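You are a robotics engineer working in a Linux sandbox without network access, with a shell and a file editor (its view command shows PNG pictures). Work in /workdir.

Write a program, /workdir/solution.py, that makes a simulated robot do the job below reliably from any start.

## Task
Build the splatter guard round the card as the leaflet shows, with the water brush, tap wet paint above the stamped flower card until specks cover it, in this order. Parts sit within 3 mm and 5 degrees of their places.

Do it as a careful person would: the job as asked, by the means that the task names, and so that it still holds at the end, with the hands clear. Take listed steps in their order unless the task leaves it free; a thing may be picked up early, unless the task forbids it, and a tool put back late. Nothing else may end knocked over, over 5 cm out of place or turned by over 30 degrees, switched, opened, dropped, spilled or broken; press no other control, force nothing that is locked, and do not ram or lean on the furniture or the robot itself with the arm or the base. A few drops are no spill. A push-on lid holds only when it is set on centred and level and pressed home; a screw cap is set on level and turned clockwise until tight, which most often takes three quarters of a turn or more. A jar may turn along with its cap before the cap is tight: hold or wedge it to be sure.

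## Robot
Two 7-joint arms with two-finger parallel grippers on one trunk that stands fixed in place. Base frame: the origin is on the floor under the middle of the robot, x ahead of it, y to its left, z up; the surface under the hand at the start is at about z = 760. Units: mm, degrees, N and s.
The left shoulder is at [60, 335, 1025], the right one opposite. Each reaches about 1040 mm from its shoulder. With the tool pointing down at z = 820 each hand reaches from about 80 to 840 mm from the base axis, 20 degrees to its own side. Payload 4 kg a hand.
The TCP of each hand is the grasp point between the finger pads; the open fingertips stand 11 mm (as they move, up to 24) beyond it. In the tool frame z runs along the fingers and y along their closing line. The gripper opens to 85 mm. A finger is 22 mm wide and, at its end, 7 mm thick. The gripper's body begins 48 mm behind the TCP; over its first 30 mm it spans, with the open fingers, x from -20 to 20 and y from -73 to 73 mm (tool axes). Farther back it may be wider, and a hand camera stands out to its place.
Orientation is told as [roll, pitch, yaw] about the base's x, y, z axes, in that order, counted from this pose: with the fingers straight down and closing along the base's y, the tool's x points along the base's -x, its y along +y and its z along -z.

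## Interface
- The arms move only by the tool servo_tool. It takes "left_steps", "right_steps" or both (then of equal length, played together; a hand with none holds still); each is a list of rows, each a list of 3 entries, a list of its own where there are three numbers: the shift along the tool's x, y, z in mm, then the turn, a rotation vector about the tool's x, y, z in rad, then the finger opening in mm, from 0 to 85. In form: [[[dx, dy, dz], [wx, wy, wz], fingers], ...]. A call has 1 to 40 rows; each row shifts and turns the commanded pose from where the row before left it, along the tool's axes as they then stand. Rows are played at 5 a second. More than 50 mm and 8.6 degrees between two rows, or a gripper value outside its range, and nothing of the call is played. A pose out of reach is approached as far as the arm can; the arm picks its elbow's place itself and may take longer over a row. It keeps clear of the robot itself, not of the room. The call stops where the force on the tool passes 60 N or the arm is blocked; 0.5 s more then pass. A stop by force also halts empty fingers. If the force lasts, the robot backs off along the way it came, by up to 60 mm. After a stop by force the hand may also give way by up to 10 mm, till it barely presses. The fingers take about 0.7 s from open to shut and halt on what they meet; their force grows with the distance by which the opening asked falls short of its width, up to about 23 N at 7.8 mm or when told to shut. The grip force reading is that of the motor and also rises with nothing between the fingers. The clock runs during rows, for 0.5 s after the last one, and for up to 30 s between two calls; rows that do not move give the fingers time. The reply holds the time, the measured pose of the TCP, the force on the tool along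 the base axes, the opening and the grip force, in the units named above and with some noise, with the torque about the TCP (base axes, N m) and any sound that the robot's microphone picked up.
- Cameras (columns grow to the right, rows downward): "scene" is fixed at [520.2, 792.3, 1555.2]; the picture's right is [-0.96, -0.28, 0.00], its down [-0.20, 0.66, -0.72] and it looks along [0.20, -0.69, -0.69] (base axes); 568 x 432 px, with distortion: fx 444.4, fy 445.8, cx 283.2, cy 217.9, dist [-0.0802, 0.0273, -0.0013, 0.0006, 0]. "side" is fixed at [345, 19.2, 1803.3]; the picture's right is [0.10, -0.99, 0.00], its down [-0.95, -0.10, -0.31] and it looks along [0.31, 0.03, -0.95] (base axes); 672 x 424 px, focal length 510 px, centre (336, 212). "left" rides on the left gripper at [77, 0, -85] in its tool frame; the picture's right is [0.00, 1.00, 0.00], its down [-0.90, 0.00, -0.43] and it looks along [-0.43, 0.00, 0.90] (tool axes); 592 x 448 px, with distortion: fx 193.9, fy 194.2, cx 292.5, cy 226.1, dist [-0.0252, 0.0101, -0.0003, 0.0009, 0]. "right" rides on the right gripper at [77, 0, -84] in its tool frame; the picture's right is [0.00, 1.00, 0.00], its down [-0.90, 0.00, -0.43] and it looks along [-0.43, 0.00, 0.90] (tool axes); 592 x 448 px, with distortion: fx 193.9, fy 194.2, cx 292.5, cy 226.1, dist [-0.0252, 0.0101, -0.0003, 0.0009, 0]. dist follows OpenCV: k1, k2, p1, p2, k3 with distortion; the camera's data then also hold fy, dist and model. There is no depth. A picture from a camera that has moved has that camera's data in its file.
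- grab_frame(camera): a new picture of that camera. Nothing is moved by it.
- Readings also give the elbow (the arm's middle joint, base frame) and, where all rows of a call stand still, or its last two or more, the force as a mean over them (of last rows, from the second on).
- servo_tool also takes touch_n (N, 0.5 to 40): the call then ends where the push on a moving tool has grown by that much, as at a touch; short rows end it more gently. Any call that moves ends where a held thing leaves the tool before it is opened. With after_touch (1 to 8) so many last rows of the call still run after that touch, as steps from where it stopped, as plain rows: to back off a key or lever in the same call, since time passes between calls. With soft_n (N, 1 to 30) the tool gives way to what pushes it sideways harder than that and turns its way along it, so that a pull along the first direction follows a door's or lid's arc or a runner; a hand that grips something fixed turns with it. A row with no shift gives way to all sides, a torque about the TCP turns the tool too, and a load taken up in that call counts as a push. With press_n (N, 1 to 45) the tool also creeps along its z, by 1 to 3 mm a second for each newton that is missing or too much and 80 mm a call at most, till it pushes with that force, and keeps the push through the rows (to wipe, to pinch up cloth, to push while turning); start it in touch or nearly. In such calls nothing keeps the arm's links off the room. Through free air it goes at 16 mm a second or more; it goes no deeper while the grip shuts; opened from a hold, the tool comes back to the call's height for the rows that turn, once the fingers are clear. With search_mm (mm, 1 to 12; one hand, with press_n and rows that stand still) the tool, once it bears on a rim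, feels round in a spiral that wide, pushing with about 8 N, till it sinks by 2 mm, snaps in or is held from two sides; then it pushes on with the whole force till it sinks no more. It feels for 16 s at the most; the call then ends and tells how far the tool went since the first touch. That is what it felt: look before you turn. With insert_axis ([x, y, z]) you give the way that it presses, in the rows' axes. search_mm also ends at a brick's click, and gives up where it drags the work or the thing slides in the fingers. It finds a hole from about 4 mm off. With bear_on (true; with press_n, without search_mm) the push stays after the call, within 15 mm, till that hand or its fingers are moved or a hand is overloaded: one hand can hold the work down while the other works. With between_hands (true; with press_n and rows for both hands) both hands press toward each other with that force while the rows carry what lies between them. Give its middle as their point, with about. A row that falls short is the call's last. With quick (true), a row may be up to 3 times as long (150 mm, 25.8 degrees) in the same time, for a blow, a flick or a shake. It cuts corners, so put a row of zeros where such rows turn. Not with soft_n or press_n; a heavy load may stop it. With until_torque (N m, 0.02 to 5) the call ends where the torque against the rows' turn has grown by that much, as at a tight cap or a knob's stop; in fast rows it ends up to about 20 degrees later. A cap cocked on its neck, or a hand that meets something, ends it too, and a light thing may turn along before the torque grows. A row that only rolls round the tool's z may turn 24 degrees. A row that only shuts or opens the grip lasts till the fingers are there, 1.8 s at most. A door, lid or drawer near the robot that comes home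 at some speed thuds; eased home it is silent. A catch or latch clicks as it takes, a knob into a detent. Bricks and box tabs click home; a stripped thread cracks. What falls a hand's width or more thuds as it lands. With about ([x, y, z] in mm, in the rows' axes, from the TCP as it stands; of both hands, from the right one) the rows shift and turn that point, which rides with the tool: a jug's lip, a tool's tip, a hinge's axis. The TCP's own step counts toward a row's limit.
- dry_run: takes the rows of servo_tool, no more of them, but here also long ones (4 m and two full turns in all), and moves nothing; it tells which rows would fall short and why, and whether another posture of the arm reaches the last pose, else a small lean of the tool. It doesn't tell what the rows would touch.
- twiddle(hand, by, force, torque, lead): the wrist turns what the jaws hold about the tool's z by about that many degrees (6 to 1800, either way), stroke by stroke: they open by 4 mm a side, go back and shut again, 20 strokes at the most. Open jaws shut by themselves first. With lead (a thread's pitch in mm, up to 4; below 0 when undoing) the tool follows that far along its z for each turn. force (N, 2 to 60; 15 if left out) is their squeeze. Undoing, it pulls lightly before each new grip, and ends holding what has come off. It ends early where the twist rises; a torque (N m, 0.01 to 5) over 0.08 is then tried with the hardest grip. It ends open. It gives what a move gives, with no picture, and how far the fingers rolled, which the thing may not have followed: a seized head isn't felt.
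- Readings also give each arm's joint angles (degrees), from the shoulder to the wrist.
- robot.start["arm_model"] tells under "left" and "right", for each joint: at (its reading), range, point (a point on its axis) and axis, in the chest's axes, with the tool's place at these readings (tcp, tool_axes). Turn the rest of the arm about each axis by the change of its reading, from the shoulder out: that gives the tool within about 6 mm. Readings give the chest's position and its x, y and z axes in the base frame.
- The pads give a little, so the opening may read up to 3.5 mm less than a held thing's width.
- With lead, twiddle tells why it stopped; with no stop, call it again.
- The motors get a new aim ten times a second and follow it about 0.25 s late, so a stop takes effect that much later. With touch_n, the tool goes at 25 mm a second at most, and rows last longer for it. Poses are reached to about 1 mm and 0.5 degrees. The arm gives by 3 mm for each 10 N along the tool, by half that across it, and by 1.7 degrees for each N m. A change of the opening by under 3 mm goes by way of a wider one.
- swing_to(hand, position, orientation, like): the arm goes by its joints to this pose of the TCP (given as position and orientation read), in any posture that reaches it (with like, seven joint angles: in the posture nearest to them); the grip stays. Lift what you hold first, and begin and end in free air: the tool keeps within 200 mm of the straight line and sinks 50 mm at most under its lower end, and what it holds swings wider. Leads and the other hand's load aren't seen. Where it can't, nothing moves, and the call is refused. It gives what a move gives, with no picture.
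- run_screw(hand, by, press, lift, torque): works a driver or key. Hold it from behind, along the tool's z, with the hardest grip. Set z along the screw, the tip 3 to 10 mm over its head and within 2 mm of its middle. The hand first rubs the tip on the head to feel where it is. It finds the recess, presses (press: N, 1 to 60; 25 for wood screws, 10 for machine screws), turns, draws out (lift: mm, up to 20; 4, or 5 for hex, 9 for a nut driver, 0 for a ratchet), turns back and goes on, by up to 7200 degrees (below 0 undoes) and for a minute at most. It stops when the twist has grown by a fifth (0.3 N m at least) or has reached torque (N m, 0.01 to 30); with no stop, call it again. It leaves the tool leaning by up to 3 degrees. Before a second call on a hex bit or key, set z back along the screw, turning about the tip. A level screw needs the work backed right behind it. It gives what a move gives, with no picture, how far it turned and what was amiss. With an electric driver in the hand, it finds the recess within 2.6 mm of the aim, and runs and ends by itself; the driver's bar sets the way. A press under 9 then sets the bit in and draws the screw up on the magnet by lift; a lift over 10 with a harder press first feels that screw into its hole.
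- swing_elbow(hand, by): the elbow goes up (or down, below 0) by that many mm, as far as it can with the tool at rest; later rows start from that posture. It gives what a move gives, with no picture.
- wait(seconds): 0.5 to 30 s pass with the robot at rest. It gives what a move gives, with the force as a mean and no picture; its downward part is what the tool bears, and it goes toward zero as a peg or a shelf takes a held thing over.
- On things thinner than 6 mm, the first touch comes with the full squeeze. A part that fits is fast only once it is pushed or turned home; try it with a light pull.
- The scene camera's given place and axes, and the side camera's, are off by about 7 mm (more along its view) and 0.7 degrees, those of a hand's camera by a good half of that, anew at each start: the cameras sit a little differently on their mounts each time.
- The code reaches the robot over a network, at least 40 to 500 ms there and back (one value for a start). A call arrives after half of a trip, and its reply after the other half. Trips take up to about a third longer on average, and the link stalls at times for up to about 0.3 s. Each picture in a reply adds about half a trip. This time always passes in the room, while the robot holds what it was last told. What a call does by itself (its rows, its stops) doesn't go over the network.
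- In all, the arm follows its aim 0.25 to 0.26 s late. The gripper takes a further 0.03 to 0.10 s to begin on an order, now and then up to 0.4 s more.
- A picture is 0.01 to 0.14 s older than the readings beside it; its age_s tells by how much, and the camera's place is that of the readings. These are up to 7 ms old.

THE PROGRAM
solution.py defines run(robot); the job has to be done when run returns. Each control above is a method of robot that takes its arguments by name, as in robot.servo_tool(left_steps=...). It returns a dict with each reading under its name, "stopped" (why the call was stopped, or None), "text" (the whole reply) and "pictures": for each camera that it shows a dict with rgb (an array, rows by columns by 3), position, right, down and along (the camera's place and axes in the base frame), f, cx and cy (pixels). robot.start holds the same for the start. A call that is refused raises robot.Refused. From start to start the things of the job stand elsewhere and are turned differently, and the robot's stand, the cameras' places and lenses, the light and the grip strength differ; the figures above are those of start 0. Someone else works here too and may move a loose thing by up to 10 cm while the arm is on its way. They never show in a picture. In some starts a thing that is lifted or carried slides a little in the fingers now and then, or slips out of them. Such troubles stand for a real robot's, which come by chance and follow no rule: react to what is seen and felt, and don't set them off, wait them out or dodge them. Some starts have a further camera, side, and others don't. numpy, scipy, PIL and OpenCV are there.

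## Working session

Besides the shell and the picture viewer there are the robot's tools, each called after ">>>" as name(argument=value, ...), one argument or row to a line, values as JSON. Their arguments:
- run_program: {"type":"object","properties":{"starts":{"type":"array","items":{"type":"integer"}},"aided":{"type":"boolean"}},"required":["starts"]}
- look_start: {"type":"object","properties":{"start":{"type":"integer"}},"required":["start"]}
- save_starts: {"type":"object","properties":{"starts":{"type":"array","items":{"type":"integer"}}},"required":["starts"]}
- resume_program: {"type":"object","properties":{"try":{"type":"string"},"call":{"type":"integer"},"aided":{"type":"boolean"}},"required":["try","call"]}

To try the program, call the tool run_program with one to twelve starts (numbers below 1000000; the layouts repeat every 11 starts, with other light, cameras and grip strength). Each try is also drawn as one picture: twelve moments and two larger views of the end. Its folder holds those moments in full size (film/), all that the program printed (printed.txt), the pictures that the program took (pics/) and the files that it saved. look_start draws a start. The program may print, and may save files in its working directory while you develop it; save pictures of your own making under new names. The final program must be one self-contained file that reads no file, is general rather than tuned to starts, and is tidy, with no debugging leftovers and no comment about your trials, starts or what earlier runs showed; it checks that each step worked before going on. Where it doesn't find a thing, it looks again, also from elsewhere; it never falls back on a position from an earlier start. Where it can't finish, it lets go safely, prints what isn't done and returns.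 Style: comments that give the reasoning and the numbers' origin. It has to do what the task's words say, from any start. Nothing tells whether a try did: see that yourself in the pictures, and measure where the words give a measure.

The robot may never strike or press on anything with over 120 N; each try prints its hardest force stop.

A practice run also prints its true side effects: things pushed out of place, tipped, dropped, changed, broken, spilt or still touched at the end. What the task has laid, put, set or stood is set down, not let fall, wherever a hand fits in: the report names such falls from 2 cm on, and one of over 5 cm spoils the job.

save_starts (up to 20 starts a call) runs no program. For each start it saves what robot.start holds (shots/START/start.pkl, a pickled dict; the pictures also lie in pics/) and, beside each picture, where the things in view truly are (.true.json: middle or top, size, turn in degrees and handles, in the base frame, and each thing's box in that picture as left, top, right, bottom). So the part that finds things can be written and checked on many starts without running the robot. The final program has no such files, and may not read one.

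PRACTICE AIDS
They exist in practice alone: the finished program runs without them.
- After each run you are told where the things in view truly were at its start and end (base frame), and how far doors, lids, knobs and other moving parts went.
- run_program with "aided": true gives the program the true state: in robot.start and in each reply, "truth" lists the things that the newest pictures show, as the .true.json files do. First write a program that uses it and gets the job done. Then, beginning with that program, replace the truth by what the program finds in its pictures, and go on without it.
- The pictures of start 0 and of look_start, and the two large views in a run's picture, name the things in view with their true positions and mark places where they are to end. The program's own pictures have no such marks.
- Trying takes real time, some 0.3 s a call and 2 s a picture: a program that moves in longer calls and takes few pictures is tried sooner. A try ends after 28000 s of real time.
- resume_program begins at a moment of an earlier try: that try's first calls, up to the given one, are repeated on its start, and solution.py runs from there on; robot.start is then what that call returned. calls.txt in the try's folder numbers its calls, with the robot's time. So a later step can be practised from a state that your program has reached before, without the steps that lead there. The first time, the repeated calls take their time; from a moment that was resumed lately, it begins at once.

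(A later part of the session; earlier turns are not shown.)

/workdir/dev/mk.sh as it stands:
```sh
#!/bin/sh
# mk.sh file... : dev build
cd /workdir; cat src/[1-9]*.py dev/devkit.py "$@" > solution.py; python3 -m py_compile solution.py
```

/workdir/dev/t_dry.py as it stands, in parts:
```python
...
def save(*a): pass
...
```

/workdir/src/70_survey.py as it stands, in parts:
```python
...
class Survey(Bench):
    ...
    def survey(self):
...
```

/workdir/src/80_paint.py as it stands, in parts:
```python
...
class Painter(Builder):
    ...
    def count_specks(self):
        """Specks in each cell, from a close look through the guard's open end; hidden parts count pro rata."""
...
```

```bash
cd /workdir && cat src/80_paint.py src/90_run.py && cat dev/main_g.py
```

```text
# ---------------------------------------------------------------- spattering the card

# The knocks work the brush down across the pads, so it starts 3 above their middle.
PEN = jaws(tips_at((0, 0, -3), X, 13), X, -Y)
ASIDE = (-40, 125)      # from the card's middle: where a drop from the brush does no harm
TIP = 107.0         # the tuft's end in the brush's frame
# The arms follow rows at 5 a second by about two thirds, so 82 mm each way knock
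# the brush's head smartly on one open finger and on the other, 36 from the middle.
STROKE = 82 * np.array([0.5, -1, 1, -1, 1, -1, 1, -1, 1, -0.4, 0, 0, 0])
KNOCK, CLAMP = 69, 58       # where along the brush the right hand taps its head, and where it holds it
# The card is judged in 6 by 3 cells, each 34 by 26.
CELLS = plane_grid(34 * np.arange(-2.5, 3), 26 * np.arange(-1, 2), 0)[..., :2]
ENOUGH, ENOUGH_EACH = 160, 3


def on_brush(T):
    return Grasp(T, 13, 29, 0, T, True)


def fork(x):
    """The right hand round the brush's head, one finger above it and one below."""
    return jaws((x, 0, 0), Y, -Z) @ shift(z=4)


def nozzle_shift(B, picture):
    """How far the brush stands out beyond pose B, by where its black nozzle ends in the tuft; nan if not seen."""
    xs = np.arange(-25, 25, 0.5)
    # The nozzle is only 4 thick, so five lines side by side are searched for 11 mm of black, then 5 of pink or white.
    lines = plane_grid(93.5 + xs, np.arange(-2, 3), 0)[:, :, None, [0, 2, 1]] + np.outer(np.arange(-11.5, 6), X)
    pink = sample(picture.map("log"), picture.project(apply(B, lines))) @ [2, -1, 0]
    nozzle, tuft = pink[..., :11].max(2), pink[..., -5:].min(2)
    best = np.unravel_index((tuft - 1.5 * nozzle - 0.01 * np.abs(xs)[:, None]).argmax(), tuft.shape)
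    log("  nozzle", xs[best[0]], tuft[best] - nozzle[best])
    return xs[best[0]] if tuft[best] - nozzle[best] > 0.5 else np.nan


def spray(aim):
    """The specks to expect in each cell from one round of taps: some 25, in a slanting cloud 21 short of the tip."""
    return 6 * np.exp(-0.5 * (((CELLS - aim - (-21, 0)) @ turn(Z, -36)[:2, :2] / (33, 18)) ** 2).sum(-1))


class Painter(Builder):
    """The left hand holds the brush like a pen and taps its head between the open fingers of the right."""

    def __init__(self, robot):
        super().__init__(robot)
        self.specks = np.zeros(CELLS.shape[:2])
        self.loads = 0
        self.dip_depth = 0.0

    def card_frame(self):
        return level(*self.card.T[:2, 3], MAT + 0.4, heading(self.rail.T[:3, 0]))

    def dab(self, x, height):
        """The left hand's pose with the tuft over the pink paint: steep enough for the well, and with the wrist bent."""
        tip = apply(self.palette.T, (x - 11, 27, 0))
        return level(*tip[:2], MAT + height, -35) @ turn(Y, 65) @ shift(-TIP) @ inv(self.brush.T)

    def load_brush(self):
        """Rub the wet tuft in the paint, whose top is about 6 above the mat."""
        self.confirm(self.palette, [self.look("left")])
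        rub = [self.dab(x, 5 - self.dip_depth) for x in (-2.5, 2.5) * 6]
        self.move("left", self.dab(0, 27), HOLD, *rub, self.dab(0, 50), step=10)
        self.loads += 1

    def hands_at(self, B, at=KNOCK, stroke=0.0):
        """Both hands' poses for the brush at B, with the fork that much lower than the brush's head."""
        poses = {"left": B @ inv(self.brush.T), "right": B @ fork(at)}
        # Shaken hard at full stretch, the right arm sinks; there the left one does more of the stroke.
        share = 0.5 - 0.25 * ramp(np.linalg.norm(poses["right"][:3, 3] - SHOULDER["right"]), 820, 970)
        for hand, way in (("left", (1 - share) * stroke * B[:3, 2]), ("right", -share * stroke * B[:3, 2])):
            # Each arm swings from its shoulder, as a nearly straight wrist can't keep up.
            T, arm = poses[hand], poses[hand][:3, 3] - SHOULDER[hand]
            poses[hand] = pose(T[:3, 3] + way, Rotation.from_rotvec(np.cross(arm, way) / (arm @ arm)).as_matrix() @ T[:3, :3])
        return poses

    def tapping_pose(self, aim):
        """The brush with its tip over the aim, as low as the guard lets the hands swing.

        Its heading suits both wrists; pitch and roll lean the stroke 20 degrees
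        toward the back panel, so that paint flung upward stays within the guard.
        """
        points = self.obstacles("left", other_hand=False)
        for height in range(130, 230, 5):
            B = self.card_frame() @ level(*aim, height, -55) @ turn(Y, 11) @ turn(X, -16) @ shift(-TIP)
            sweep = (self.hands_at(B, stroke=s) for s in STROKE.max() * np.linspace(0.85, -0.85, 7))
            if all(self.room(T["right"], 85, points) > 18 < self.room(T["left"], 13, points, self.brush, 0) for T in sweep):
                break
        log("  tap pose", aim, height)
        return B

    def into_fork(self, B):
        goals = self.hands_at(B)
        moves = [("right", goals["right"] @ shift(z=-90), 85), ("left", goals["left"])]
        leftward = goals["left"][1, 3] > self.aim["left"][1, 3]
        for move in moves[::-1] if leftward else moves:     # so that the arms don't cross
            self.travel(*move)
        self.move("right", goals["right"], *REST)

    def move_both(self, poses, tolerance=6, **options):
        stopped = self.go_both({hand: [T[hand] for T in poses] + REST for hand in OTHER}, **options)
        self.check_holds()
        if stopped or any(max(apart(poses[-1][hand], self.measured(hand))) > tolerance for hand in OTHER):
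            raise Trouble(f"the hands were held up: {stopped or 'out of reach'}")

    def carry_to(self, B, at=KNOCK):
        """Both hands together, in equal short steps so that the head stays between the fingers."""
        now = self.where(self.brush)
        n = int(apart(now, B)[0] // 25) + 1
        self.move_both([self.hands_at(shift(*(1 - k / n) * (now - B)[:3, 3]) @ B, at) for k in range(1, n + 1)])

    def regrip(self, squeeze=False):
        """The right hand holds the head, which sets the brush straight, while the left grips it anew."""
        self.carry_to(self.tapping_pose(ASIDE), CLAMP)
        self.grip("right", self.brush, on_brush(fork(CLAMP)))
        self.brush.T = self.brush.T @ shift(np.nan_to_num(nozzle_shift(self.where(self.brush), self.look("right"))))
        log("  held", true_brush(self))
        self.move("left", self.where(self.brush) @ PEN, *REST, step=5)
        if squeeze:     # the full grip on the barrel wets the tuft
            self.move("left", 0, *REST, 20.5)
        self.grip("left", self.brush, on_brush(PEN))
        self.move("right", 85, *REST)

    def tap(self, aim):
        B = self.tapping_pose(aim)
        self.carry_to(B)
        # If the brush has slid, a knock on its soft barrel would pump a blot onto the card.
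        if not abs(nozzle_shift(self.where(self.brush), self.look("right"))) < 6:
            self.regrip()
            self.carry_to(B)
        log("  before", true_brush(self), self.last["left_finger_force"])
        self.move_both([self.hands_at(B, stroke=s) for s in STROKE], 16, quick=True, step=149, swing=25)
        for hand in OTHER:      # such long rows end up to 8 off
            self.resync(hand)
        log("  after", self.last["left_finger_force"], self.look("right") and true_brush(self))

    def count_specks(self):
        """Specks in each cell, from a close look through the guard's open end; hidden parts count pro rata."""
        frame = self.card_frame()
        views = [frame @ tool((-112, 0, height), tilt, toward, toward)
                 for height in (40, 60, 90) for tilt, toward in ((30, 0), (35, 20), (40, 25), (40, 45))]
        T = self.standpoint("right", views, 0, 8)
        if T is None:
            raise Trouble("there is no view of the card")
        self.travel("right", T)
        picture = self.look("right")
        self.confirm(self.card, [picture])
        frame = self.card_frame()
        grid = apply(frame, plane_grid(np.arange(-102, 102, 0.5), np.arange(-39, 39, 0.5), 0))
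        at = picture.project(grid)
        plan = np.log(np.maximum(sample(picture.balanced(), at, cv2.INTER_CUBIC), 1) + 6)
        red, green, _ = cv2.split(cv2.GaussianBlur(plan, (0, 0), 0.8))
        # Pink wider than 4 mm is the flower or a blot. A speck is a small spot that lacks green but not red.
        pink = (red - green > np.median(red - green) + 0.1).astype(np.uint8)
        hidden = (cv2.morphologyEx(pink, cv2.MORPH_OPEN, np.ones((9, 9), np.uint8)) > 0) | ~picture.shows(at)
        for U, boxes in self.screens():
            hidden |= ray_hits(apply(inv(U), picture.place), apply(inv(U), grid.reshape(-1, 3)), boxes).reshape(hidden.shape)
        free = ~ndimage.maximum_filter(hidden, 13)
        depth = hollow(green, 13) - 0.8 * hollow(red, 13)
        peaks = free & (depth > 0.035) & (depth == ndimage.maximum_filter(depth, 5))
        counts, shares = (image.reshape(6, 68, 3, 52).sum((1, 3)) for image in (peaks, free / (68 * 52)))
        log_specks(self, picture, frame, grid[peaks], counts, shares)
        return np.where(shares > 0.3, counts / np.maximum(shares, 0.45), np.maximum(counts, min(counts.mean(), ENOUGH_EACH)))

    def covered(self):
        return self.specks.sum() >= ENOUGH and self.specks.min() >= ENOUGH_EACH

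    def spatter(self):
        """One load of paint lasts two rounds of taps; each is aimed where the card has fewest specks."""
        if self.checked < self.mishaps and not self.brush.hand:     # a falling brush may have hit the guard
            self.build()
        self.fetch(self.brush, lambda g: 0 if g.final and g.plain[2, 0] > 0 else np.inf)
        aims = [aim for aim in itertools.product(range(-70, 101, 10), range(-24, 25, 8))
                if np.linalg.norm(apply(self.card_frame(), (*aim, 150)) - SHOULDER["right"]) < 1005]
        self.into_fork(self.tapping_pose(ASIDE))
        while True:
            log("===== load", self.loads); save(self, "load")
            self.regrip(squeeze=True)
            self.move("right", self.aim["right"] @ shift(z=-90), 0)
            self.travel("left", self.dab(0, 60))
            if self.loads:
                before, self.specks = self.specks.sum(), self.count_specks()
                if self.covered() or self.loads >= 7:
                    return
                if self.specks.sum() < before + 10:     # the tuft took up no paint
                    self.dip_depth = min(self.dip_depth + 1.5, 4.5)
            self.load_brush()
            expected = self.specks
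            for first_round in (True, False):
                aim = max(aims, key=lambda aim: np.log(expected + spray(aim) + 1).sum())
                expected = expected + spray(aim)
                if first_round:
                    self.into_fork(self.tapping_pose(aim))
                else:       # a round can work the brush 10 down the pads, and at 17 it would fall
                    self.regrip()
                self.tap(aim)

    def put_back(self, place):
        points = self.obstacles("right", self.brush, other_hand=False)
        self.fetch(self.brush, lambda g: np.inf if g.final else self.fitness("right", place @ g.plain, g, points, 40), "right")
        self.set_down("right", place)
        self.confirm(self.brush, [self.look("right")])

    def paint(self):
        place = level(*self.brush.T[:3, 3], heading(self.brush.T[:3, 0]))
        self.persist(self.spatter)
        log("===== put back"); save(self, "put")
        self.persist(self.put_back, place)
        if not self.covered():
            print("Not done in full: some of the card still has few specks.")


# ---------------------------------------------------------------- the job

def run(robot):
    job = Painter(robot)
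    steps = [("finding the things", job.survey), ("building the guard", job.build),
             ("spattering the card", job.paint), ("the last check of the guard", job.build)]
    try:
        while steps:
            steps[0][1]()
            print(f"Done: {steps.pop(0)[0]}.")
    except (Trouble, robot.Refused) as trouble:
        log(traceback.format_exc())
        print(f"Giving up: {trouble}. Not done: {', '.join(name for name, _ in steps)}.")
    job.stand_clear()
import traceback
def run(robot):
    j=Painter(Spy(robot)); S=int(os.getcwd().split('start')[-1])
    try:
        j.survey()
        for name,(shape,_) in STEPS.items(): j.add(shape,j.seat_of(name))
        virtual=j.things[-7:]; old=j.screens; j.screens=lambda *b: old(*b,*virtual)
        j.fetch(j.brush,lambda g:0 if g.final and g.plain[2,0]>0 else np.inf)
        # per round: squeezes, load paint, extra pinch
        plan={138:[(2,1,0)]*3+[(3,1,0)]*2+[(1,1,0)]*2,136:[(1,1,0),(1,0,0)]*3+[(0,0,0)],134:[(1,1,0)]+[(0,1,0)]*4+[(1,0,0),(0,0,0)],132:[(1,1,.67),(0,0,.67)]*2+[(1,1,1.33),(0,0,1.33),(1,1,2)]}[S]
        for (sq,load,tight),x in zip(plan,(90,-50,20,70,-30,0,45)):
            aim=(x,0)
            j.into_fork(j.tapping_pose(ASIDE))
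            for k in range(max(sq,1)): j.regrip(sq>0)
            if tight:
                j.carry_to(j.tapping_pose(ASIDE), CLAMP); j.grip("right", j.brush, on_brush(fork(CLAMP)))
                j.pinch=lambda h:(j.go(h,j.light-tight+4.6,j.light-tight,*REST),log("  pinch",h,0,j.last[h+'_finger_force']))
                j.grip("left", j.brush, on_brush(PEN)); del j.pinch; j.move("right", 85, *REST)
            if load:
                j.move("right", j.aim["right"] @ shift(z=-90)); j.travel("left", j.dab(0, 60)); j.load_brush(); j.into_fork(j.tapping_pose(aim))
            log('===== load',sq,load,tight,aim); j.tap(aim)
            j.move("right", j.aim["right"] @ shift(z=-90), 0); j.travel('left',j.hands_at(j.tapping_pose(ASIDE))['left']); j.count_specks(); save(j,'load')
    except Exception: log(traceback.format_exc())
```

```bash
cd /workdir && python3 - <<'E'
s=open('dev/main_g.py').read()
s=s.replace("        j.survey()\n","        j.survey(); save(j,'load')\n").replace("j.count_specks(); save(j,'load')","j.count_specks()")
open('dev/main_g.py','w').write(s)
E
dev/mk.sh dev/main_g.py; python3 dev/lint.py | grep -v unused; cat src/50_arms.py src/55_grasps.py
```

```text
unknown self attrs {'HEADINGS'}

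# ---------------------------------------------------------------- moving the arms

HOLD = None                 # in a list of waypoints: a row that stands still
REST = [HOLD, HOLD]         # lets the arm come to rest, so that its reading fits the next picture
OTHER = {"left": "right", "right": "left"}
UPPER_ARM, FOREARM = 421.0, 314.0       # from the arm model
USUAL_POSTURE = [-25, 11, 0, 103, 0, 56, 0]     # elbow up, wrist bent down, the rolling joints mid-range


def middle_twist(hand, T):
    """The twist that has the last joint mid-range: the forearm's heading, elbow a little outward."""
    return heading(T[:3, 3] - WRIST * T[:3, 2] - SHOULDER[hand]) + (-20 if hand == "left" else 20)


def unwound(hand, T, last_joint=0.0):
    """The pose's twist, give or take whole turns, that goes best with this angle of the last joint."""
    near = middle_twist(hand, T) + (-last_joint if hand == "left" else last_joint)
    return near + wrap(lean_and_twist(T)[1] - near)


def strain(hand, T):
    """How awkward a tool pose is for the arm: about 0 if easy, over 1 near a joint's end."""
    wrist = T[:3, 3] - WRIST * T[:3, 2] - SHOULDER[hand]
    d = np.linalg.norm(wrist)
    if not 270 < d < 728 or wrist[0] < 60:
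        return 100.0
    along = (UPPER_ARM ** 2 - FOREARM ** 2 + d ** 2) / (2 * d)
    w = wrist / d
    up = unit(Z - w * w[2])
    swing = np.radians([-50, -25, 0, 25, 50])[:, None]
    elbow = along * w + np.sqrt(UPPER_ARM ** 2 - along ** 2) * (np.cos(swing) * up + np.sin(swing) * np.cross(w, up))
    bend = np.degrees(np.arccos(np.clip(unit(wrist - elbow) @ T[:3, 2], -1, 1))).min()     # joint 6 ends at 117
    twist = abs(wrap(lean_and_twist(T)[1] - middle_twist(hand, T)))                           # joint 7 at 175
    ends = np.array([(d - 620) / 95, (400 - d) / 105, (bend - 70) / 40, (twist - 50) / 105])
    return float(np.maximum(ends, 0).max() ** 3)


class Arms:
    """Turns lists of waypoints into servo rows. A waypoint is a pose, a finger opening or HOLD."""

    def __init__(self, robot):
        self.robot, self.last = robot, robot.start
        self.eyes = {hand: Eye() for hand in OTHER}
        self.order = {hand: min(85.0, self.opening(hand)) for hand in OTHER}
        self.aim, self.twist = {}, {}
        self.came_from = {hand: self.measured(hand) for hand in OTHER}
        for hand in OTHER:
            self.resync(hand)

    def measured(self, hand):
        axes = Rotation.from_euler("xyz", self.last[hand + "_orientation"], degrees=True).as_matrix()
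        return pose(self.last[hand + "_position"], axes @ np.diag([-1.0, 1.0, -1.0]))

    def opening(self, hand):
        return max(float(self.last[hand + "_gripper_width"]), 0.0)

    def force(self, hand):
        return np.array(self.last[hand + "_force"], float)

    def wrist_bend(self, hand):
        return self.last[hand + "_joint angles"][5]

    def path(self, hand, way, step=45.0, swing=8.0):
        """Pose, twist and opening along the waypoints, at most `step` mm and `swing` degrees apart."""
        path = [(self.aim[hand], self.twist[hand], self.order[hand])]
        for goal in way:
            T, twist, opening = path[-1]
            if np.ndim(goal) == 0:
                path.append((T, twist, opening if goal is HOLD else float(goal)))
                continue
            (lean, now), (new_lean, new) = lean_and_twist(T), lean_and_twist(goal)
            now = twist + wrap(now - twist)
            by = wrap(new - now) if abs(wrap(new - now)) < 12 else unwound(hand, goal) - now
            n = int(np.ceil(max(apart(T, goal)[0] / step, np.hypot(np.linalg.norm(new_lean - lean), by) / swing, 1)))
            while True:
                shares = np.arange(1, n + 1) / n
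                poses = [leaning(T[:3, 3] + f * (goal - T)[:3, 3], lean + f * (new_lean - lean), now + f * by) for f in shares]
                if max(apart(a, b)[1] for a, b in zip([T] + poses, poses)) <= swing + 0.3:
                    break
                n += 1
            path += [(U, now + f * by, opening) for U, f in zip(poses, shares)]
        return path

    @staticmethod
    def rows(path):
        steps = [as_nudge(inv(a[0]) @ b[0]) for a, b in zip(path, path[1:])]
        return [[s[:3].tolist(), np.radians(s[3:]).tolist(), end[2]] for s, end in zip(steps, path[1:])]

    def go_both(self, ways, step=45.0, swing=8.0, **options):
        """Play the hands' waypoints together; returns why they were stopped, or None."""
        plans, self.came_from = {}, {hand: self.measured(hand) for hand in OTHER}
        for hand, way in ways.items():
            path = self.path(hand, way, step, swing)
            plans[hand] = self.rows(path)
            self.aim[hand], self.twist[hand], self.order[hand] = path[-1]
        count = max(map(len, plans.values()))
        for hand, rows in plans.items():
            rows += [[[0, 0, 0], [0, 0, 0], self.order[hand]]] * (count - len(rows))
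        for first in range(0, count, 40):
            self.last = self.robot.servo_tool(**{h + "_steps": rows[first:first + 40] for h, rows in plans.items()}, **options)
            if self.last["stopped"]:
                break
        if self.last["stopped"] or "out of reach" in self.last["text"]:
            for hand in plans:
                self.resync(hand)
        elif not options:
            # Each move ends some 0.7 mm off at random, and the sum of the rows drifts: follow the mean.
            for hand in plans:
                if len(ways[hand]) > 1 and ways[hand][-1] is HOLD and np.linalg.norm(self.force(hand)) < 2.5:
                    self.aim[hand] = self.aim[hand] @ nudge(0.35 * as_nudge(inv(self.aim[hand]) @ self.measured(hand)))
        return self.last["stopped"]

    def go(self, hand, *way, **options):
        return self.go_both({hand: way}, **options)

    def resync(self, hand):
        """Count the next steps from where the tool is, not from where it was sent."""
        self.aim[hand] = self.measured(hand)
        self.twist[hand] = unwound(hand, self.aim[hand], self.last[hand + "_joint angles"][6])

    def step(self, hand, by, *after, **options):
        return self.go(hand, shift(*by) @ self.aim[hand], *after, **options)

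    def touch(self, hand, by, newtons, speed=6.0):
        """Move until something pushes back; a stop comes 0.25 s late, so the speed sets the overshoot."""
        start = self.aim[hand]
        stopped = self.step(hand, by, step=speed / 5, touch_n=newtons)
        if stopped:     # the robot leaves its aim on the line, as far along as the tool got
            self.aim[hand] = shift(*(unit(by) * (unit(by) @ (self.measured(hand) - start)[:3, 3]))) @ start
        return stopped is not None

    def raise_elbow(self, hand, by=150):
        with contextlib.suppress(self.robot.Refused):
            self.last = self.robot.swing_elbow(hand=hand, by=by)
            self.resync(hand)

    def untangle(self, hand):
        """Swing an arm that is far from its usual posture back into it; returns whether it could."""
        if np.abs(np.subtract(self.last[hand + "_joint angles"], USUAL_POSTURE))[:6].max() > 45:
            try:
                self.last = self.robot.swing_to(hand=hand, position=list(self.last[hand + "_position"]),
                                                orientation=list(self.last[hand + "_orientation"]), like=USUAL_POSTURE)
            except self.robot.Refused:
                return False
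            self.resync(hand)
        return True

    def look(self, hand):
        data = self.robot.grab_frame(camera=hand)["pictures"][hand]
        hands = [(self.measured(hand), finger_boxes(self.opening(hand))),
                 (self.measured(OTHER[hand]), hand_boxes(self.opening(OTHER[hand]), 4))]
        return Picture(data, self.eyes[hand], self.opening(hand), hands, self.measured(hand) @ CAMERA)


def viewing(target, distance, tilt=0.0, toward=0.0, twist=0.0):
    """The tool pose with this lean and twist whose camera looks at the target from that far."""
    T = tool((0, 0, 0), tilt, toward, twist)
    return shift(*(target - apply(T @ CAMERA, [0, 0, distance]))) @ T


def gap(T, boxes, points):
    """The least distance from the points to boxes that stand at pose T; below 0 where one is inside."""
    local = apply(inv(T), points)
    local = local[((local > boxes[:, 0].min(0) - 40) & (local < boxes[:, 1].max(0) + 40)).all(1)].astype(np.float32)
    least = 40.0
    for low, high in boxes.astype(np.float32):
        out = np.maximum(low - local, local - high)
        out = out[(out[:, 0] < least) & (out[:, 1] < least) & (out[:, 2] < least)]
        if len(out):
            least = min(least, (np.linalg.norm(np.maximum(out, 0), axis=1) + np.minimum(out.max(1), 0)).min())
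    return float(least)


def lowest(T, boxes):
    return float((T[2, 3] + np.minimum(boxes[:, 0] * T[2, :3], boxes[:, 1] * T[2, :3]).sum(1)).min())


# ---------------------------------------------------------------- ways to hold each part

# T is the tool's pose in the thing's frame. It is `plain` turned by a twin: a
# turn that leaves the thing looking the same. `plain` is how the hand sits
# once the thing's frame has been renamed by that turn. With a `final` grasp
# the part can be set in. With `feel` the fingers go on until they meet the table.
Grasp = collections.namedtuple("Grasp", "T width opening cost plain final feel", defaults=[False])


def grasps(twins, holds, upset=0.0):
    """All variants of the holds (place, along, closing, width, cost, final, feel)."""
    plains = [(jaws(place, along, side * closing), *rest) for place, along, closing, *rest in holds for side in (1, -1)]
    return [Grasp(twin @ T, width, min(width + 16, 85), cost + upset * (twin[2, 2] < 0), T, *flags)
            for T, width, cost, *flags in plains for twin in twins]


def slant(degrees, toward=X):
    return np.sin(np.radians(degrees)) * toward - np.cos(np.radians(degrees)) * Z


def tips_at(place, along, width):
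    return np.array(place, float) - fingertip(width) * along


def post_holds():
    for tilt, height in itertools.product((0, 20, 32, 45, 60, 75, 90, 110, 135), (12, -3, -18)):
        along, cost = slant(tilt), abs(tilt - 32) / 90 + (12 - height) / 80
        if tilt <= 60:
            yield tips_at(height * Z + 19 * along, along, 28), along, Y, 28, cost, True
        if tilt >= 45:      # for a post that lies: the pads end 4 above the face that it lies on
            depth = (10 - 11 * abs(along[2])) / along[0]
            yield tips_at(height * Z + depth * along, along, 28), along, Y, 28, cost + 0.3, tilt <= 60
    for tilt in (0, 25, 45, 60):
        # By the pin, with a corner of the pads: that leaves the body free for the other hand.
        corner = np.array([-11 * np.cos(np.radians(2 * tilt)), 0, 32])
        yield tips_at(corner + 11 * slant(tilt + 90), slant(tilt), 8), slant(tilt), Y, 8, 0.8 + tilt / 200, False


def panel_holds(width, places, short):
    half = width / 2
    for x, tilt, depth in itertools.product(places, (-45, -30, -15, 0, 15, 25, 35, 45), (26, 18)):
        # By the faces, with the lowest corner of the pads that far under the top edge.
        tips = (x, 0, half - depth + 11 * abs(np.sin(np.radians(tilt))))
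        cost = abs(tilt) / 150 + abs(x) / 300 + (26 - depth) / 30
        yield tips_at(tips, slant(tilt), 3), slant(tilt), Y, 3, cost, not short
        if not short and depth == 26:       # a long panel that has fallen may be upside down
            yield tips_at(np.multiply(tips, (1, 1, -1)), slant(180 - tilt), 3), slant(180 - tilt), Y, 3, cost, False
    for x, face in itertools.product((-1.1 * width - 4, *places, 1.1 * width + 4), (Y, -Y)):
        # By the long edges: well within the pads, or from the table with the very tips. A panel that
        # lies on something is taken askew, so that the finger at its low edge stands flat on the table.
        yield tips_at(x * X + 12 * face, face, width), face, Z, width, abs(x) / 200, short and x == 0
        for askew, low in [(0, Z), *itertools.product((6, 12, 20, 28), (Z, -Z))]:
            c, s, _ = bearing(askew)
            along, closing, span = c * face + s * low, c * low - s * face, c * width + 3 * s
            tips = x * X + half * low - 1.5 * face - span / 2 * closing
            yield tips_at(tips, along, span), along, closing, round(span), 1 + abs(x) / 150, False, True


def brace_holds():
    for x, tilt in itertools.product((-70, -38, 0, 38, 70), (-45, -30, -15, 0, 15, 30, 45)):
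        corner, cost = 11 * abs(np.sin(np.radians(tilt))), abs(tilt) / 60 + abs(x) / 200
        yield tips_at((x, 0, corner - 3.5), slant(tilt), 24), slant(tilt), Y, 24, cost, False
        along = turn(X, -90)[:3, :3] @ slant(tilt)
        yield tips_at((x, corner - 10, 0), along, 10), along, Z, 10, cost, False
    # Only a slanted hand reaches the pins. It holds the brace level across two opposite edges.
    across = unit([0, -24, 10])
    for x, tilt in ((0, 0), (0, 30), (0, -30), (-25, 35), (25, -35)):
        along = turn(X, -22.6)[:3, :3] @ slant(tilt)
        yield tips_at(x * X + 15 * along, along, 26), along, across, 26, abs(tilt) / 150 + abs(x) / 100, True


def round_holds(places, width, depth):
    for x, tilt in itertools.product(places, (-40, -20, 0, 20, 40)):
        tips = (x, 0, 11 * abs(np.sin(np.radians(tilt))) - depth)
        yield tips_at(tips, slant(tilt), width), slant(tilt), Y, width, abs(tilt) / 80 + abs(x) / 200, x == 0


FLIPS = [np.eye(4), turn(X, 180), turn(Y, 180), turn(Z, 180)]
ROLLS = [turn(X, a) for a in range(0, 360, 20)]
GRASPS = {
    POST: grasps([turn(Z, a) for a in range(0, 360, 90)], post_holds()),
    SHORT: grasps(FLIPS, panel_holds(59, (-50, 0, 50), True), upset=0.6),
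    LONG: grasps(FLIPS[:1], panel_holds(73, (-40, 10, 40, 70), False)),
    BRACE: grasps(FLIPS, brace_holds(), upset=2.5),
    ROD: grasps(ROLLS, round_holds((-35, 0, 35, 70), 10, 10)),
    # For tapping, the brush lies along the fingers like a pen.
    BRUSH: grasps(ROLLS, [*round_holds((-25, 52), 13, 4.5), (tips_at((0, 0, 0), X, 13), X, Y, 13, 0, True)]),
}
```

```bash
cd /workdir && cat src/60_bench.py
```

```text
# ---------------------------------------------------------------- handling things

SLIDE = 22      # how far a thing may slide in the fingers and still be held: the width of a pad


class Thing:
    """A shape at pose T: in the base frame, or in the tool frame of the hand that holds it."""

    def __init__(self, shape, T):
        self.shape, self.T = shape, T
        self.hand = self.grasp = None
        self.lost = False       # then T is only where it was last
        self.failures = 0


@functools.lru_cache(maxsize=None)
def hand_skin(opening):
    return skin(hand_boxes(opening, 2), 11.0)


def cheapest(costs, n):
    return sorted((c for c in costs if c[0] < 50), key=first)[:n]


def meeting(spot, clearance, left, right):
    """Cost and pose of a thing at which the two hands can both have their grasp on it."""
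    if any(gap(a.T @ shift(z=-back), hand_boxes(a.width + 16, 3), apply(b.T, hand_skin(b.width))) < clearance
           for back in (0, 35) for a, b in ((left, right), (right, left))):
        return np.inf, None
    # The hands point at each other across the robot's middle, and both a little ahead or down.
    own = jaws((0, 0, 0), left.T[:3, 2] + right.T[:3, 2] + 0.01 * left.T[:3, 0], right.T[:3, 2] - left.T[:3, 2])
    best = np.inf, None
    for pitch, roll, ahead in itertools.product((0, 30, 60), (-25, 0, 25), (0, 70)):
        H = shift(*spot) @ shift(ahead) @ turn(X, roll) @ jaws((0, 0, 0), slant(pitch), Y) @ inv(own)
        cost = strain("left", H @ left.T) + strain("right", H @ right.T) + ahead / 700
        cost += sum(10 * max((H @ g.T)[2, 2] + 0.2, 0) for g in (left, right))     # no hand from below
        best = min(best, (cost, H), key=first)
    return best


class Bench(Arms):
    """The arms among the things on the table."""

    def __init__(self, robot):
        super().__init__(robot)
        self.things = []
        self.home = self.board = None       # home: the rail's pose at the start
        self.light = 11.4       # 1.6 short of the brush's width gives about 5 N

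    def add(self, shape, T):
        self.things.append(Thing(shape, T))
        return self.things[-1]

    def where(self, thing):
        return self.measured(thing.hand) @ thing.T if thing.hand else thing.T

    def load(self, hand):
        return next((thing for thing in self.things if thing.hand == hand), None)

    def floor(self, place):
        if self.board and np.abs(apply(inv(self.board.T), place)[:2]).max() < 115:
            return BOARD_TOP
        x, y, _ = apply(inv(self.home), place)
        return MAT if x > -304 and y > -234 else TABLE

    def screens(self, *but):
        """What may hide a thing from a camera."""
        return [(self.where(t), t.shape.cores) for t in self.things
                if t not in but and not t.lost and t.shape not in (LEAFLET, CARD)]

    # ------------------------------------------------------------ keeping clear

    def obstacles(self, hand, *but, other_hand=True):
        clouds = [apply(self.where(t), t.shape.skin) for t in self.things
                  if t not in but and not t.lost and t.shape is not CARD and (t.hand is None or t.hand != hand and other_hand)]
        if other_hand:
            clouds.append(apply(self.aim[OTHER[hand]], hand_skin(round(self.opening(OTHER[hand])))))
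        return np.vstack(clouds)

    def room(self, T, opening, points, load=None, slide=SLIDE):
        bodies = [(T, hand_boxes(round(opening)))]
        if load:        # as it hangs, and as it would after a slide down the pads
            bodies += [(T @ shift(-k * T[2, 0], 0, -k * T[2, 2]) @ load.T, load.shape.boxes) for k in (0, slide)]
        return min(min(gap(U, boxes, points), lowest(U, boxes) - self.floor(U[:3, 3])) for U, boxes in bodies)

    def route(self, hand, goal):
        """The lowest way to the goal that stays 15 clear of everything, or as clear as its ends are."""
        start, points, load = self.aim[hand], self.obstacles(hand), self.load(hand)
        opening = self.opening(hand) if load else self.order[hand]
        ends = [(T[:3, 3], self.room(T, opening, points, load)) for T in (start, goal)]
        best = -np.inf, None
        for up, back in ((None, 0), (0, 0), (30, 0), (60, 0), (30, 80), (100, 0), (100, 80), (60, 160), (150, 0), (150, 160)):
            way = [goal]
            if up is not None:
                top, near = max(start[2, 3], goal[2, 3]) + up, max(start[0, 3], goal[0, 3]) - back
                way = [shift(min(near - T[0, 3], 0), 0, top - T[2, 3]) @ T for T in (start, goal)] + way
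            spare = np.inf
            for T, _, _ in self.path(hand, way, 25, 8)[1:]:
                need = min([15] + [room - 1 + 0.1 * np.linalg.norm(T[:3, 3] - at) for at, room in ends])
                spare = min(spare, self.room(T, opening, points, load) - need, 3 - min(strain(hand, T), 10))
                if spare <= best[0]:
                    break
            best = max(best, (spare, way), key=first)
            if spare >= 0:
                break
        log("  tight route", hand, best[0]) if best[0] < 0 else None
        if best[0] < -12:
            raise Trouble(f"the {hand} hand has no clear way")
        return best[1]

    def move(self, hand, *way, **options):
        """A move that nothing should stop."""
        stopped = self.go(hand, *way, **options)
        self.check_holds()
        if stopped:
            raise Trouble(f"the {hand} hand was stopped: {stopped}")

    def check_holds(self):
        for hand in OTHER:
            thing = self.load(hand)
            if thing and (self.opening(hand) < 1 or self.last[hand + "_finger_force"] < 1.2):
                # The call ends a few rows after the loss, so the thing fell farther back on the way.
                back = (self.came_from[hand] - self.measured(hand))[:2, 3]
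                back = unit(back) * min(np.linalg.norm(back) / 2, 160)
                thing.T, thing.hand, thing.lost = shift(*back) @ self.where(thing), None, True
                self.go(hand, self.order[hand] + 6)
                raise Trouble(f"the {thing.shape.name} left the {hand} hand")

    def travel(self, hand, goal, opening=None):
        """The arm picks its own elbow, which can wander down to the table or run a joint to its end."""
        for remedy in (None, self.raise_elbow, self.park):
            if remedy:
                remedy(hand)
            try:
                way = self.route(hand, goal)
            except Trouble:     # the other hand may be what blocks it
                self.park(OTHER[hand])
                way = self.route(hand, goal)
            self.move(hand, *way, *([] if opening is None else [opening]), *REST)
            if max(apart(goal, self.measured(hand))) < 6:
                if self.last[hand + "_elbow"][2] < TABLE + 280:
                    self.raise_elbow(hand)
                return
        raise Trouble(f"the {hand} arm does not reach")

    def standpoint(self, hand, poses, opening, clearance):
        """The first of the poses that is clear and easy for the arm, else the easiest clear one, else None."""
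        points, load = self.obstacles(hand), self.load(hand)
        for T in sorted(poses, key=lambda T: max(strain(hand, T), 0.6)):
            if strain(hand, T) < 1.3 and self.room(T, opening, points, load) > clearance:
                return T
        return None

    def park(self, hand):
        """To free air on the hand's own side, where the arm can swing back to its usual posture."""
        side, twist = np.sign(SHOULDER[hand][1]), np.clip(self.twist[hand], -60, 60)
        spot = tool((450, 480 * side, 1000), 10, 0, twist)
        self.move(hand, *self.route(hand, spot), HOLD)
        if not self.untangle(hand):
            # A wrist that is the wrong way round rights itself if it is straightened and the elbow raised.
            self.move(hand, *self.route(hand, tool((550, 480 * side, 1000), 45, 15 * side, twist)), HOLD)
            self.raise_elbow(hand, 400)
            self.move(hand, *self.route(hand, spot), HOLD)

    def make_way(self, hand):
        if self.aim[hand][1, 3] * np.sign(SHOULDER[hand][1]) < 400:
            self.park(hand)

    def settle(self, hand, goal, tolerance=0.7):
        """Each move ends a little off, so repeat it until the fingers stand evenly round the goal."""
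        for _ in range(4):
            off = np.abs(apply(inv(goal), self.measured(hand)[:3, 3]))
            if off[1] < tolerance and off.max() < 2 * tolerance:
                break
            self.move(hand, goal, *REST)

    # ------------------------------------------------------------ choosing grasps

    def fitness(self, hand, T, grasp, points, lift):
        """The cost of standing at T with this grasp, coming in along the fingers and going up; inf if it can't."""
        if T[2, 2] > 0.05:
            return np.inf
        height = min(lowest(T, hand_boxes(w)) for w in (grasp.width, grasp.opening)) - self.floor(apply(T, 15 * Z))
        cost = max(strain(hand, T), strain(hand, shift(z=lift) @ T)) if height > 0.5 else np.inf
        if cost > 1.3:
            return np.inf
        boxes = hand_boxes(grasp.opening, 3)
        room = min(gap(T @ shift(z=-back), boxes, points) for back in (0, 25, 55))
        return cost + max(8 - room, 0) / 5 + max(5 - height, 0) / 5 if room > 1 else np.inf

    def pick_cost(self, hand, thing, grasp, points):
        """Where other things stand close, the fingers go in less wide open."""
        best = np.inf, grasp
        for play, extra in ((7, 0.8), (11, 0.3), (16, 0)):
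            grasp = grasp._replace(opening=min(grasp.width + play, 85))
            cost = self.fitness(hand, thing.T @ grasp.T, grasp, points, 60) + grasp.cost + extra
            if cost >= best[0]:
                break
            best = cost, grasp
        return best

    def meeting(self, thing, taker, grasp, held, clearance=6, height=880):
        """Things change hands low and near where they were picked up, but never over the guard."""
        spot = 500, np.clip(self.where(thing)[1, 3] - 20, -150, self.home[1, 3] - 170), height
        return meeting(spot, clearance, **{taker: grasp, OTHER[taker]: held})

    def offer(self, thing, taker, grasp):
        """Hold the thing out to the other hand."""
        held, points = thing.grasp._replace(T=inv(thing.T)), self.obstacles(taker, other_hand=False)
        for height in range(860, 1000, 20):
            H = self.meeting(thing, taker, grasp, held, 2, height)[1]
            if H is None:
                raise Trouble(f"the {thing.shape.name} sits badly in the hand")
            if min(self.room(H @ held.T, held.opening, points, thing), self.room(H @ grasp.T, grasp.opening, points)) > 20:
                break
        self.make_way(taker)
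        self.travel(thing.hand, H @ held.T)

    def plan(self, thing, ends, last):
        """The cheapest chain of (hand, grasp) that leaves the thing in the hand `last`.

        `ends` gives the cost of each grasp for what is to be done next.
        """
        every, other = GRASPS[thing.shape], OTHER[last]
        starts = {hand: [] for hand in OTHER}
        if thing.hand:
            starts[thing.hand] = [(0.0, thing.grasp._replace(T=inv(thing.T), plain=inv(thing.T)))]
        else:
            points = self.obstacles(last, thing, other_hand=False)
            points = points[points[:, 2] > min(self.floor(thing.T[:3, 3]), lowest(thing.T, thing.shape.boxes) + 1) + 0.5]
            starts = {hand: cheapest([self.pick_cost(hand, thing, g, points) for g in every], 150) for hand in OTHER}
        plains = {id(g.plain): g for g in every + [g for _, g in starts[last] if thing.hand]}
        final = {key: ends(g) for key, g in plains.items()}
        finals = cheapest([(final[id(g.plain)] + g.cost, g) for g in every if not g.feel], 48)
        best = min([(cost + final[id(g.plain)], [g]) for cost, g in starts[last]] + [(12.0, [])], key=first)

        def hand_over(best, chains):
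            for cost, chain in sorted([(a + b + 1.5, [*chain, end]) for a, chain in chains for b, end in finals], key=first):
                if cost < best[0]:
                    best = min(best, (cost + self.meeting(thing, last, chain[-1], chain[-2])[0], chain), key=first)
            return best

        best = hand_over(best, [(cost, [g]) for cost, g in starts[other]])
        for cost, g in starts[last][:4] if best[0] > 6 else []:
            best = hand_over(best, cheapest([(cost + 1.5 + m.cost + self.meeting(thing, other, m, g)[0], [g, m]) for m in every if not m.feel], 8))
        if not best[1]:
            if not thing.hand:
                self.drag_clear(thing)
            raise Trouble(f"no hand can get at the {thing.shape.name}")
        log("plan", thing.shape.name, best[0], [(brief(g.T), g.opening) for g in best[1]])
        chain = [g._replace(plain=g.T) for g in best[1][:-1]] + best[1][-1:]      # only the last grasp renames
        return list(zip((last, other, last)[-len(chain):], chain))[bool(thing.hand):]

    # ------------------------------------------------------------ measuring things again

    def confirm(self, thing, pictures):
        """Measure a thing that lies still, or learn that someone has moved it."""
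        # Moved along its length, it would still fit by its long edges.
        length = thing.shape.boxes[:, 1, 0].max()
        moved = [thing.T @ shift(x) for x in 8 * np.arange(-length // 8, length // 8 + 1)]
        T, score = refit(thing.shape, thing.T, moved, pictures, (2, 2, 0.2, 0.1, 0.1, 2), self.screens(thing))
        if score < 0.73 * thing.shape.proof:
            thing.lost = True
            raise Trouble(f"the {thing.shape.name} is not where it was")
        thing.T = T

    def inspect(self, thing, pictures):
        """Measure a held thing: it can slide over the pads and pivot between them."""
        hand = self.measured(thing.hand)
        # Held by two edges, it can also rock; the pads' faces keep anything else square.
        rocks = thing.grasp.width > 50 or thing.grasp.width == 26
        freedom = (1, 0.1, 1, 1 if rocks else 0.1, 1, 0.1)
        # Rival poses, in steps of 7 mm and 7 degrees: first the likely ones, then all.
        likely = [(x, 0, z, 0, a, 0) for x, z, a in itertools.product((-1, 0, 1), repeat=3)]
        likely += [(*(-k * unit(hand[2, :3] * (1, 0, 1))), 0, 0, 0) for k in (2, 3, 4)]
        likely += [(0, 0, 0, k, 0, 0) for k in (-3, -2, -1, 1, 2, 3) if rocks]
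        for steps in (likely, itertools.product(range(-2, 3), [0], range(-2, 4), [0], range(-4, 5), [0])):
            slid = [hand @ shift(z=12) @ nudge(7 * np.array(step)) @ shift(z=-12) @ thing.T for step in steps]
            T, score = refit(thing.shape, self.where(thing), slid, pictures, freedom, self.screens(thing), hand[:3, :3])
            if score > (0.35 if thing.shape is BRUSH else 0.58):    # the brush's clear barrel shows few edges
                break
        if score < 0.3:
            raise Trouble(f"the {thing.shape.name} can't be made out in the {thing.hand} hand")
        # The fingers hide most of a post, so it is known better from where it stood.
        if thing.shape is not POST or max(apart(T, self.where(thing))) > 1.2:
            thing.T = inv(hand) @ T

    # ------------------------------------------------------------ taking hold and letting go

    def pinch(self, hand):
        """Hold the brush with about 5.5 N: much more pumps water from its barrel, less lets it creep out.

        The left hand sets this by feel. The right one holds the stiff head, which is 1 mm thinner.
        """
        for _ in range(4):
            order = self.light - (hand == "right")
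            self.go(hand, order + 4.6, order, *REST)    # from 3 mm or less, the fingers would chatter at full force
            excess = self.last[hand + "_finger_force"] - 5.5
            log("  pinch", hand, self.light, excess + 5.5, self.opening(hand))
            if abs(excess) < 1 or excess < -4.3 or hand == "right":
                break
            self.light = float(np.clip(self.light + excess / 5, 10.3, 11.8))
        return excess > -4.3

    def grip(self, hand, thing, grasp):
        """Close the fingers, which stand round the thing, and open those of the hand that had it."""
        giver, T = thing.hand, self.where(thing) @ grasp.T
        self.settle(hand, T)
        if grasp.feel:      # nearly shut first, as the fingertips swing down while they close
            self.move(hand, grasp.width + 6)
            self.touch(hand, 9 * T[:3, 2], 2)
        stood = self.measured(hand)
        if thing.shape is BRUSH:
            self.move(hand, 20.5)     # by steps, as the pads' impact also pumps
            held = self.pinch(hand)
        else:
            self.go(hand, 0, 0)
            held = max(grasp.width - 4.5, 1) < self.opening(hand) < grasp.width + (6 if giver else 3.5)
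        if not held:
            thing.lost = giver is None
            raise Trouble(f"the fingers missed the {thing.shape.name}")
        # The pads centre and square the thing; along them it stays as it stood.
        thing.T = nudge(as_nudge(inv(stood) @ T) * [1, 0, 1, 0, 1, 0]) @ inv(grasp.plain)
        thing.hand, thing.grasp = hand, grasp
        if giver:
            self.go(giver, min(self.opening(giver) + 16, 85), HOLD)     # a thing that settles may be told as lost
            self.check_holds()

    def take(self, hand, thing, grasp):
        """Come in along the fingers and grip a thing that lies still or is held out by the other hand."""
        giver = thing.hand
        expected = self.where(thing)
        self.travel(hand, expected @ grasp.T @ shift(z=-55), grasp.opening)
        if not giver and self.wrist_bend(hand) < 0:     # it has come down the wrong way round
            self.park(hand)
            self.travel(hand, expected @ grasp.T @ shift(z=-55))
        if giver:
            self.inspect(thing, [self.look(hand), self.look(giver)])
        else:
            self.confirm(thing, [self.look(hand)])
        if max(apart(expected, self.where(thing))) > 8:
            raise Trouble(f"the {thing.shape.name} has shifted, so the grasp is to be chosen anew")
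        T = self.where(thing) @ grasp.T
        self.move(hand, T @ shift(z=-40), step=12)
        if self.go(hand, T, *REST, step=5, touch_n=8) and apart(T, self.measured(hand))[0] > 3:
            thing.lost = giver is None
            raise Trouble(f"the fingers met something on their way to the {thing.shape.name}")
        self.grip(hand, thing, grasp)
        if giver:
            self.move(giver, self.aim[giver] @ shift(z=-70), step=15)

    def lift(self, hand):
        """Straight up, until the load is out of any slot or groove even if it slides."""
        thing, points = self.load(hand), self.obstacles(hand, other_hand=False)
        free = (up for up in range(20, 80, 10) if gap(shift(z=up) @ self.where(thing), thing.shape.boxes, points) > 4)
        self.move(hand, shift(z=next(free, 80) + SLIDE) @ self.aim[hand], step=8)

    def fetch(self, thing, ends, last="left", lift=True):
        """Get the thing into the hand `last`, by way of the other one if need be."""
        for hand in OTHER:
            if self.wrist_bend(hand) < -25:      # a wrist bent upward may come down the wrong way round
                self.park(hand)
        for hand, grasp in self.plan(thing, ends, last):
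            if thing.hand:
                self.offer(thing, hand, grasp)
                self.take(hand, thing, grasp)
            else:
                self.make_way(OTHER[hand])
                self.take(hand, thing, grasp)
                if lift or hand != last:
                    self.lift(hand)

    def release(self, hand):
        thing = self.load(hand)
        thing.T, thing.hand = self.where(thing), None
        self.move(hand, min(thing.grasp.width + 16, 85), HOLD, self.aim[hand] @ shift(z=-50), *REST, step=12)

    def set_down(self, hand, T):
        """Lower the load from above the pose T until the table takes it, and let go."""
        thing = self.load(hand)
        self.travel(hand, shift(z=SLIDE + 15) @ T @ inv(thing.T))
        with contextlib.suppress(Trouble):
            self.inspect(thing, [self.look(hand)])
        self.move(hand, shift(z=10) @ T @ inv(thing.T), HOLD, step=8)
        self.touch(hand, (0, 0, -12), 2.5)
        self.check_holds()
        self.release(hand)

    # ------------------------------------------------------------ after a mishap

    def back_off(self):
        """Get both hands into free air: an empty one back along its fingers, then a full one straight up."""
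        for hand in sorted(OTHER, key=lambda hand: bool(self.load(hand))):
            self.resync(hand)
            with contextlib.suppress(Trouble):
                if self.room(self.aim[hand], self.opening(hand), self.obstacles(hand), self.load(hand)) > 25:
                    continue
                if self.load(hand):
                    self.lift(hand)
                else:
                    opening = min(max(self.order[hand], self.opening(hand) + 6), 85)
                    self.move(hand, opening, HOLD, self.aim[hand] @ shift(z=-55), step=12)

    def drag(self, thing, motions, opening=0):
        """Press the fingertips on a thing and draw it along, by the first of the motions that a hand has room for."""
        own, points = apply(thing.T, thing.shape.skin), self.obstacles("left", thing, other_hand=False)
        tops = [p for p in own[::5] if own[np.linalg.norm((own - p)[:, :2], axis=1) < 14, 2].max() < p[2] + 5]
        length = thing.shape.skin[:, 0].max()
        spots = [min(tops, key=lambda p: np.linalg.norm(p - apply(thing.T, k * length * X) - 10 * Z)) for k in (0, -0.4, 0.4, -0.8, 0.8)]
        thing.lost = True
        for motion, spot, twist, hand in itertools.product(motions, spots, range(-90, 90, 15), OTHER):
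            T = tool(spot + fingertip(opening) * Z, twist=wrap(heading(thing.T[:3, 0]) + twist, 180))
            way = [shift(z=50) @ T, T, shift(*(motion @ T - T)[:3, 3] / 2) @ T, motion @ T]
            if all(strain(hand, U) < 1.2 and gap(U, hand_boxes(opening, 3), points) > 3 for U in way):
                log("drag", thing.shape.name, hand, brief(T), brief(motion @ T))
                self.make_way(OTHER[hand])
                self.travel(hand, way[0], opening)
                self.move(hand, shift(z=12) @ T, HOLD, step=10)
                if self.touch(hand, (0, 0, -18), 2):
                    self.go(hand, motion @ self.aim[hand], step=5, swing=3, press_n=3)      # under what slides the mat
                    self.resync(hand)
                self.move(hand, shift(z=60) @ self.aim[hand], step=10)
                return

    def drag_clear(self, thing):
        """Draw a thing that is hemmed in 70 mm along, where it runs into least and ends up most in the open."""
        points, boxes = self.obstacles("left", thing, other_hand=False), thing.shape.boxes
        points = points[(points[:, 2] > lowest(thing.T, boxes) + 2) & inside(thing.T, boxes, points, 110)]

        def cost(way):
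            met = np.any([inside(shift(*(far * way)) @ thing.T, boxes, points) for far in np.arange(6, 70, 2.5)], 0)
            return 5 * met.sum() + inside(shift(*(70 * way)) @ thing.T, boxes, points, 35).sum()

        ways = [bearing(heading(thing.T[:3, 0]) + a) for a in range(0, 360, 30)]
        self.drag(thing, [shift(*(70 * way)) for way in sorted(ways, key=cost) if thing.T[0, 3] + 70 * way[0] > 400][:5])

    def put_aside(self, hand):
        """Set the load down as it hangs, on a free spot near the robot, to be found and taken anew."""
        thing, points = self.load(hand), self.obstacles(hand, other_hand=False)
        self.make_way(OTHER[hand])
        poses = []
        for x, y, tilt, twist in itertools.product((430, 380, 500), range(-300, 301, 100), (0, 30, 60), (0, 90, -90)):
            T = tool((x, y, 0), tilt, twist, twist)
            T[2, 3] = self.floor(T[:3, 3]) - min(lowest(T @ thing.T, thing.shape.boxes), lowest(T, hand_boxes(0)) - 4)
            room = min(gap(T, hand_boxes(85), points), gap(T @ thing.T, thing.shape.boxes, points))
            poses.append((40 - room + 20 * strain(hand, T) + 0.5 * (T @ thing.T)[2, 3], T @ thing.T))
        self.set_down(hand, min(poses, key=first)[1])
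        thing.lost = True

    def stand_clear(self):
        """End with both hands empty and away from the work."""
        if not self.things:     # they haven't come near the table yet
            return
        self.back_off()
        for hand in OTHER:
            with contextlib.suppress(Trouble, self.robot.Refused):
                if self.load(hand):
                    self.put_aside(hand)
                if self.room(self.aim[hand], self.opening(hand), self.obstacles(hand)) < 35:
                    self.park(hand)
```

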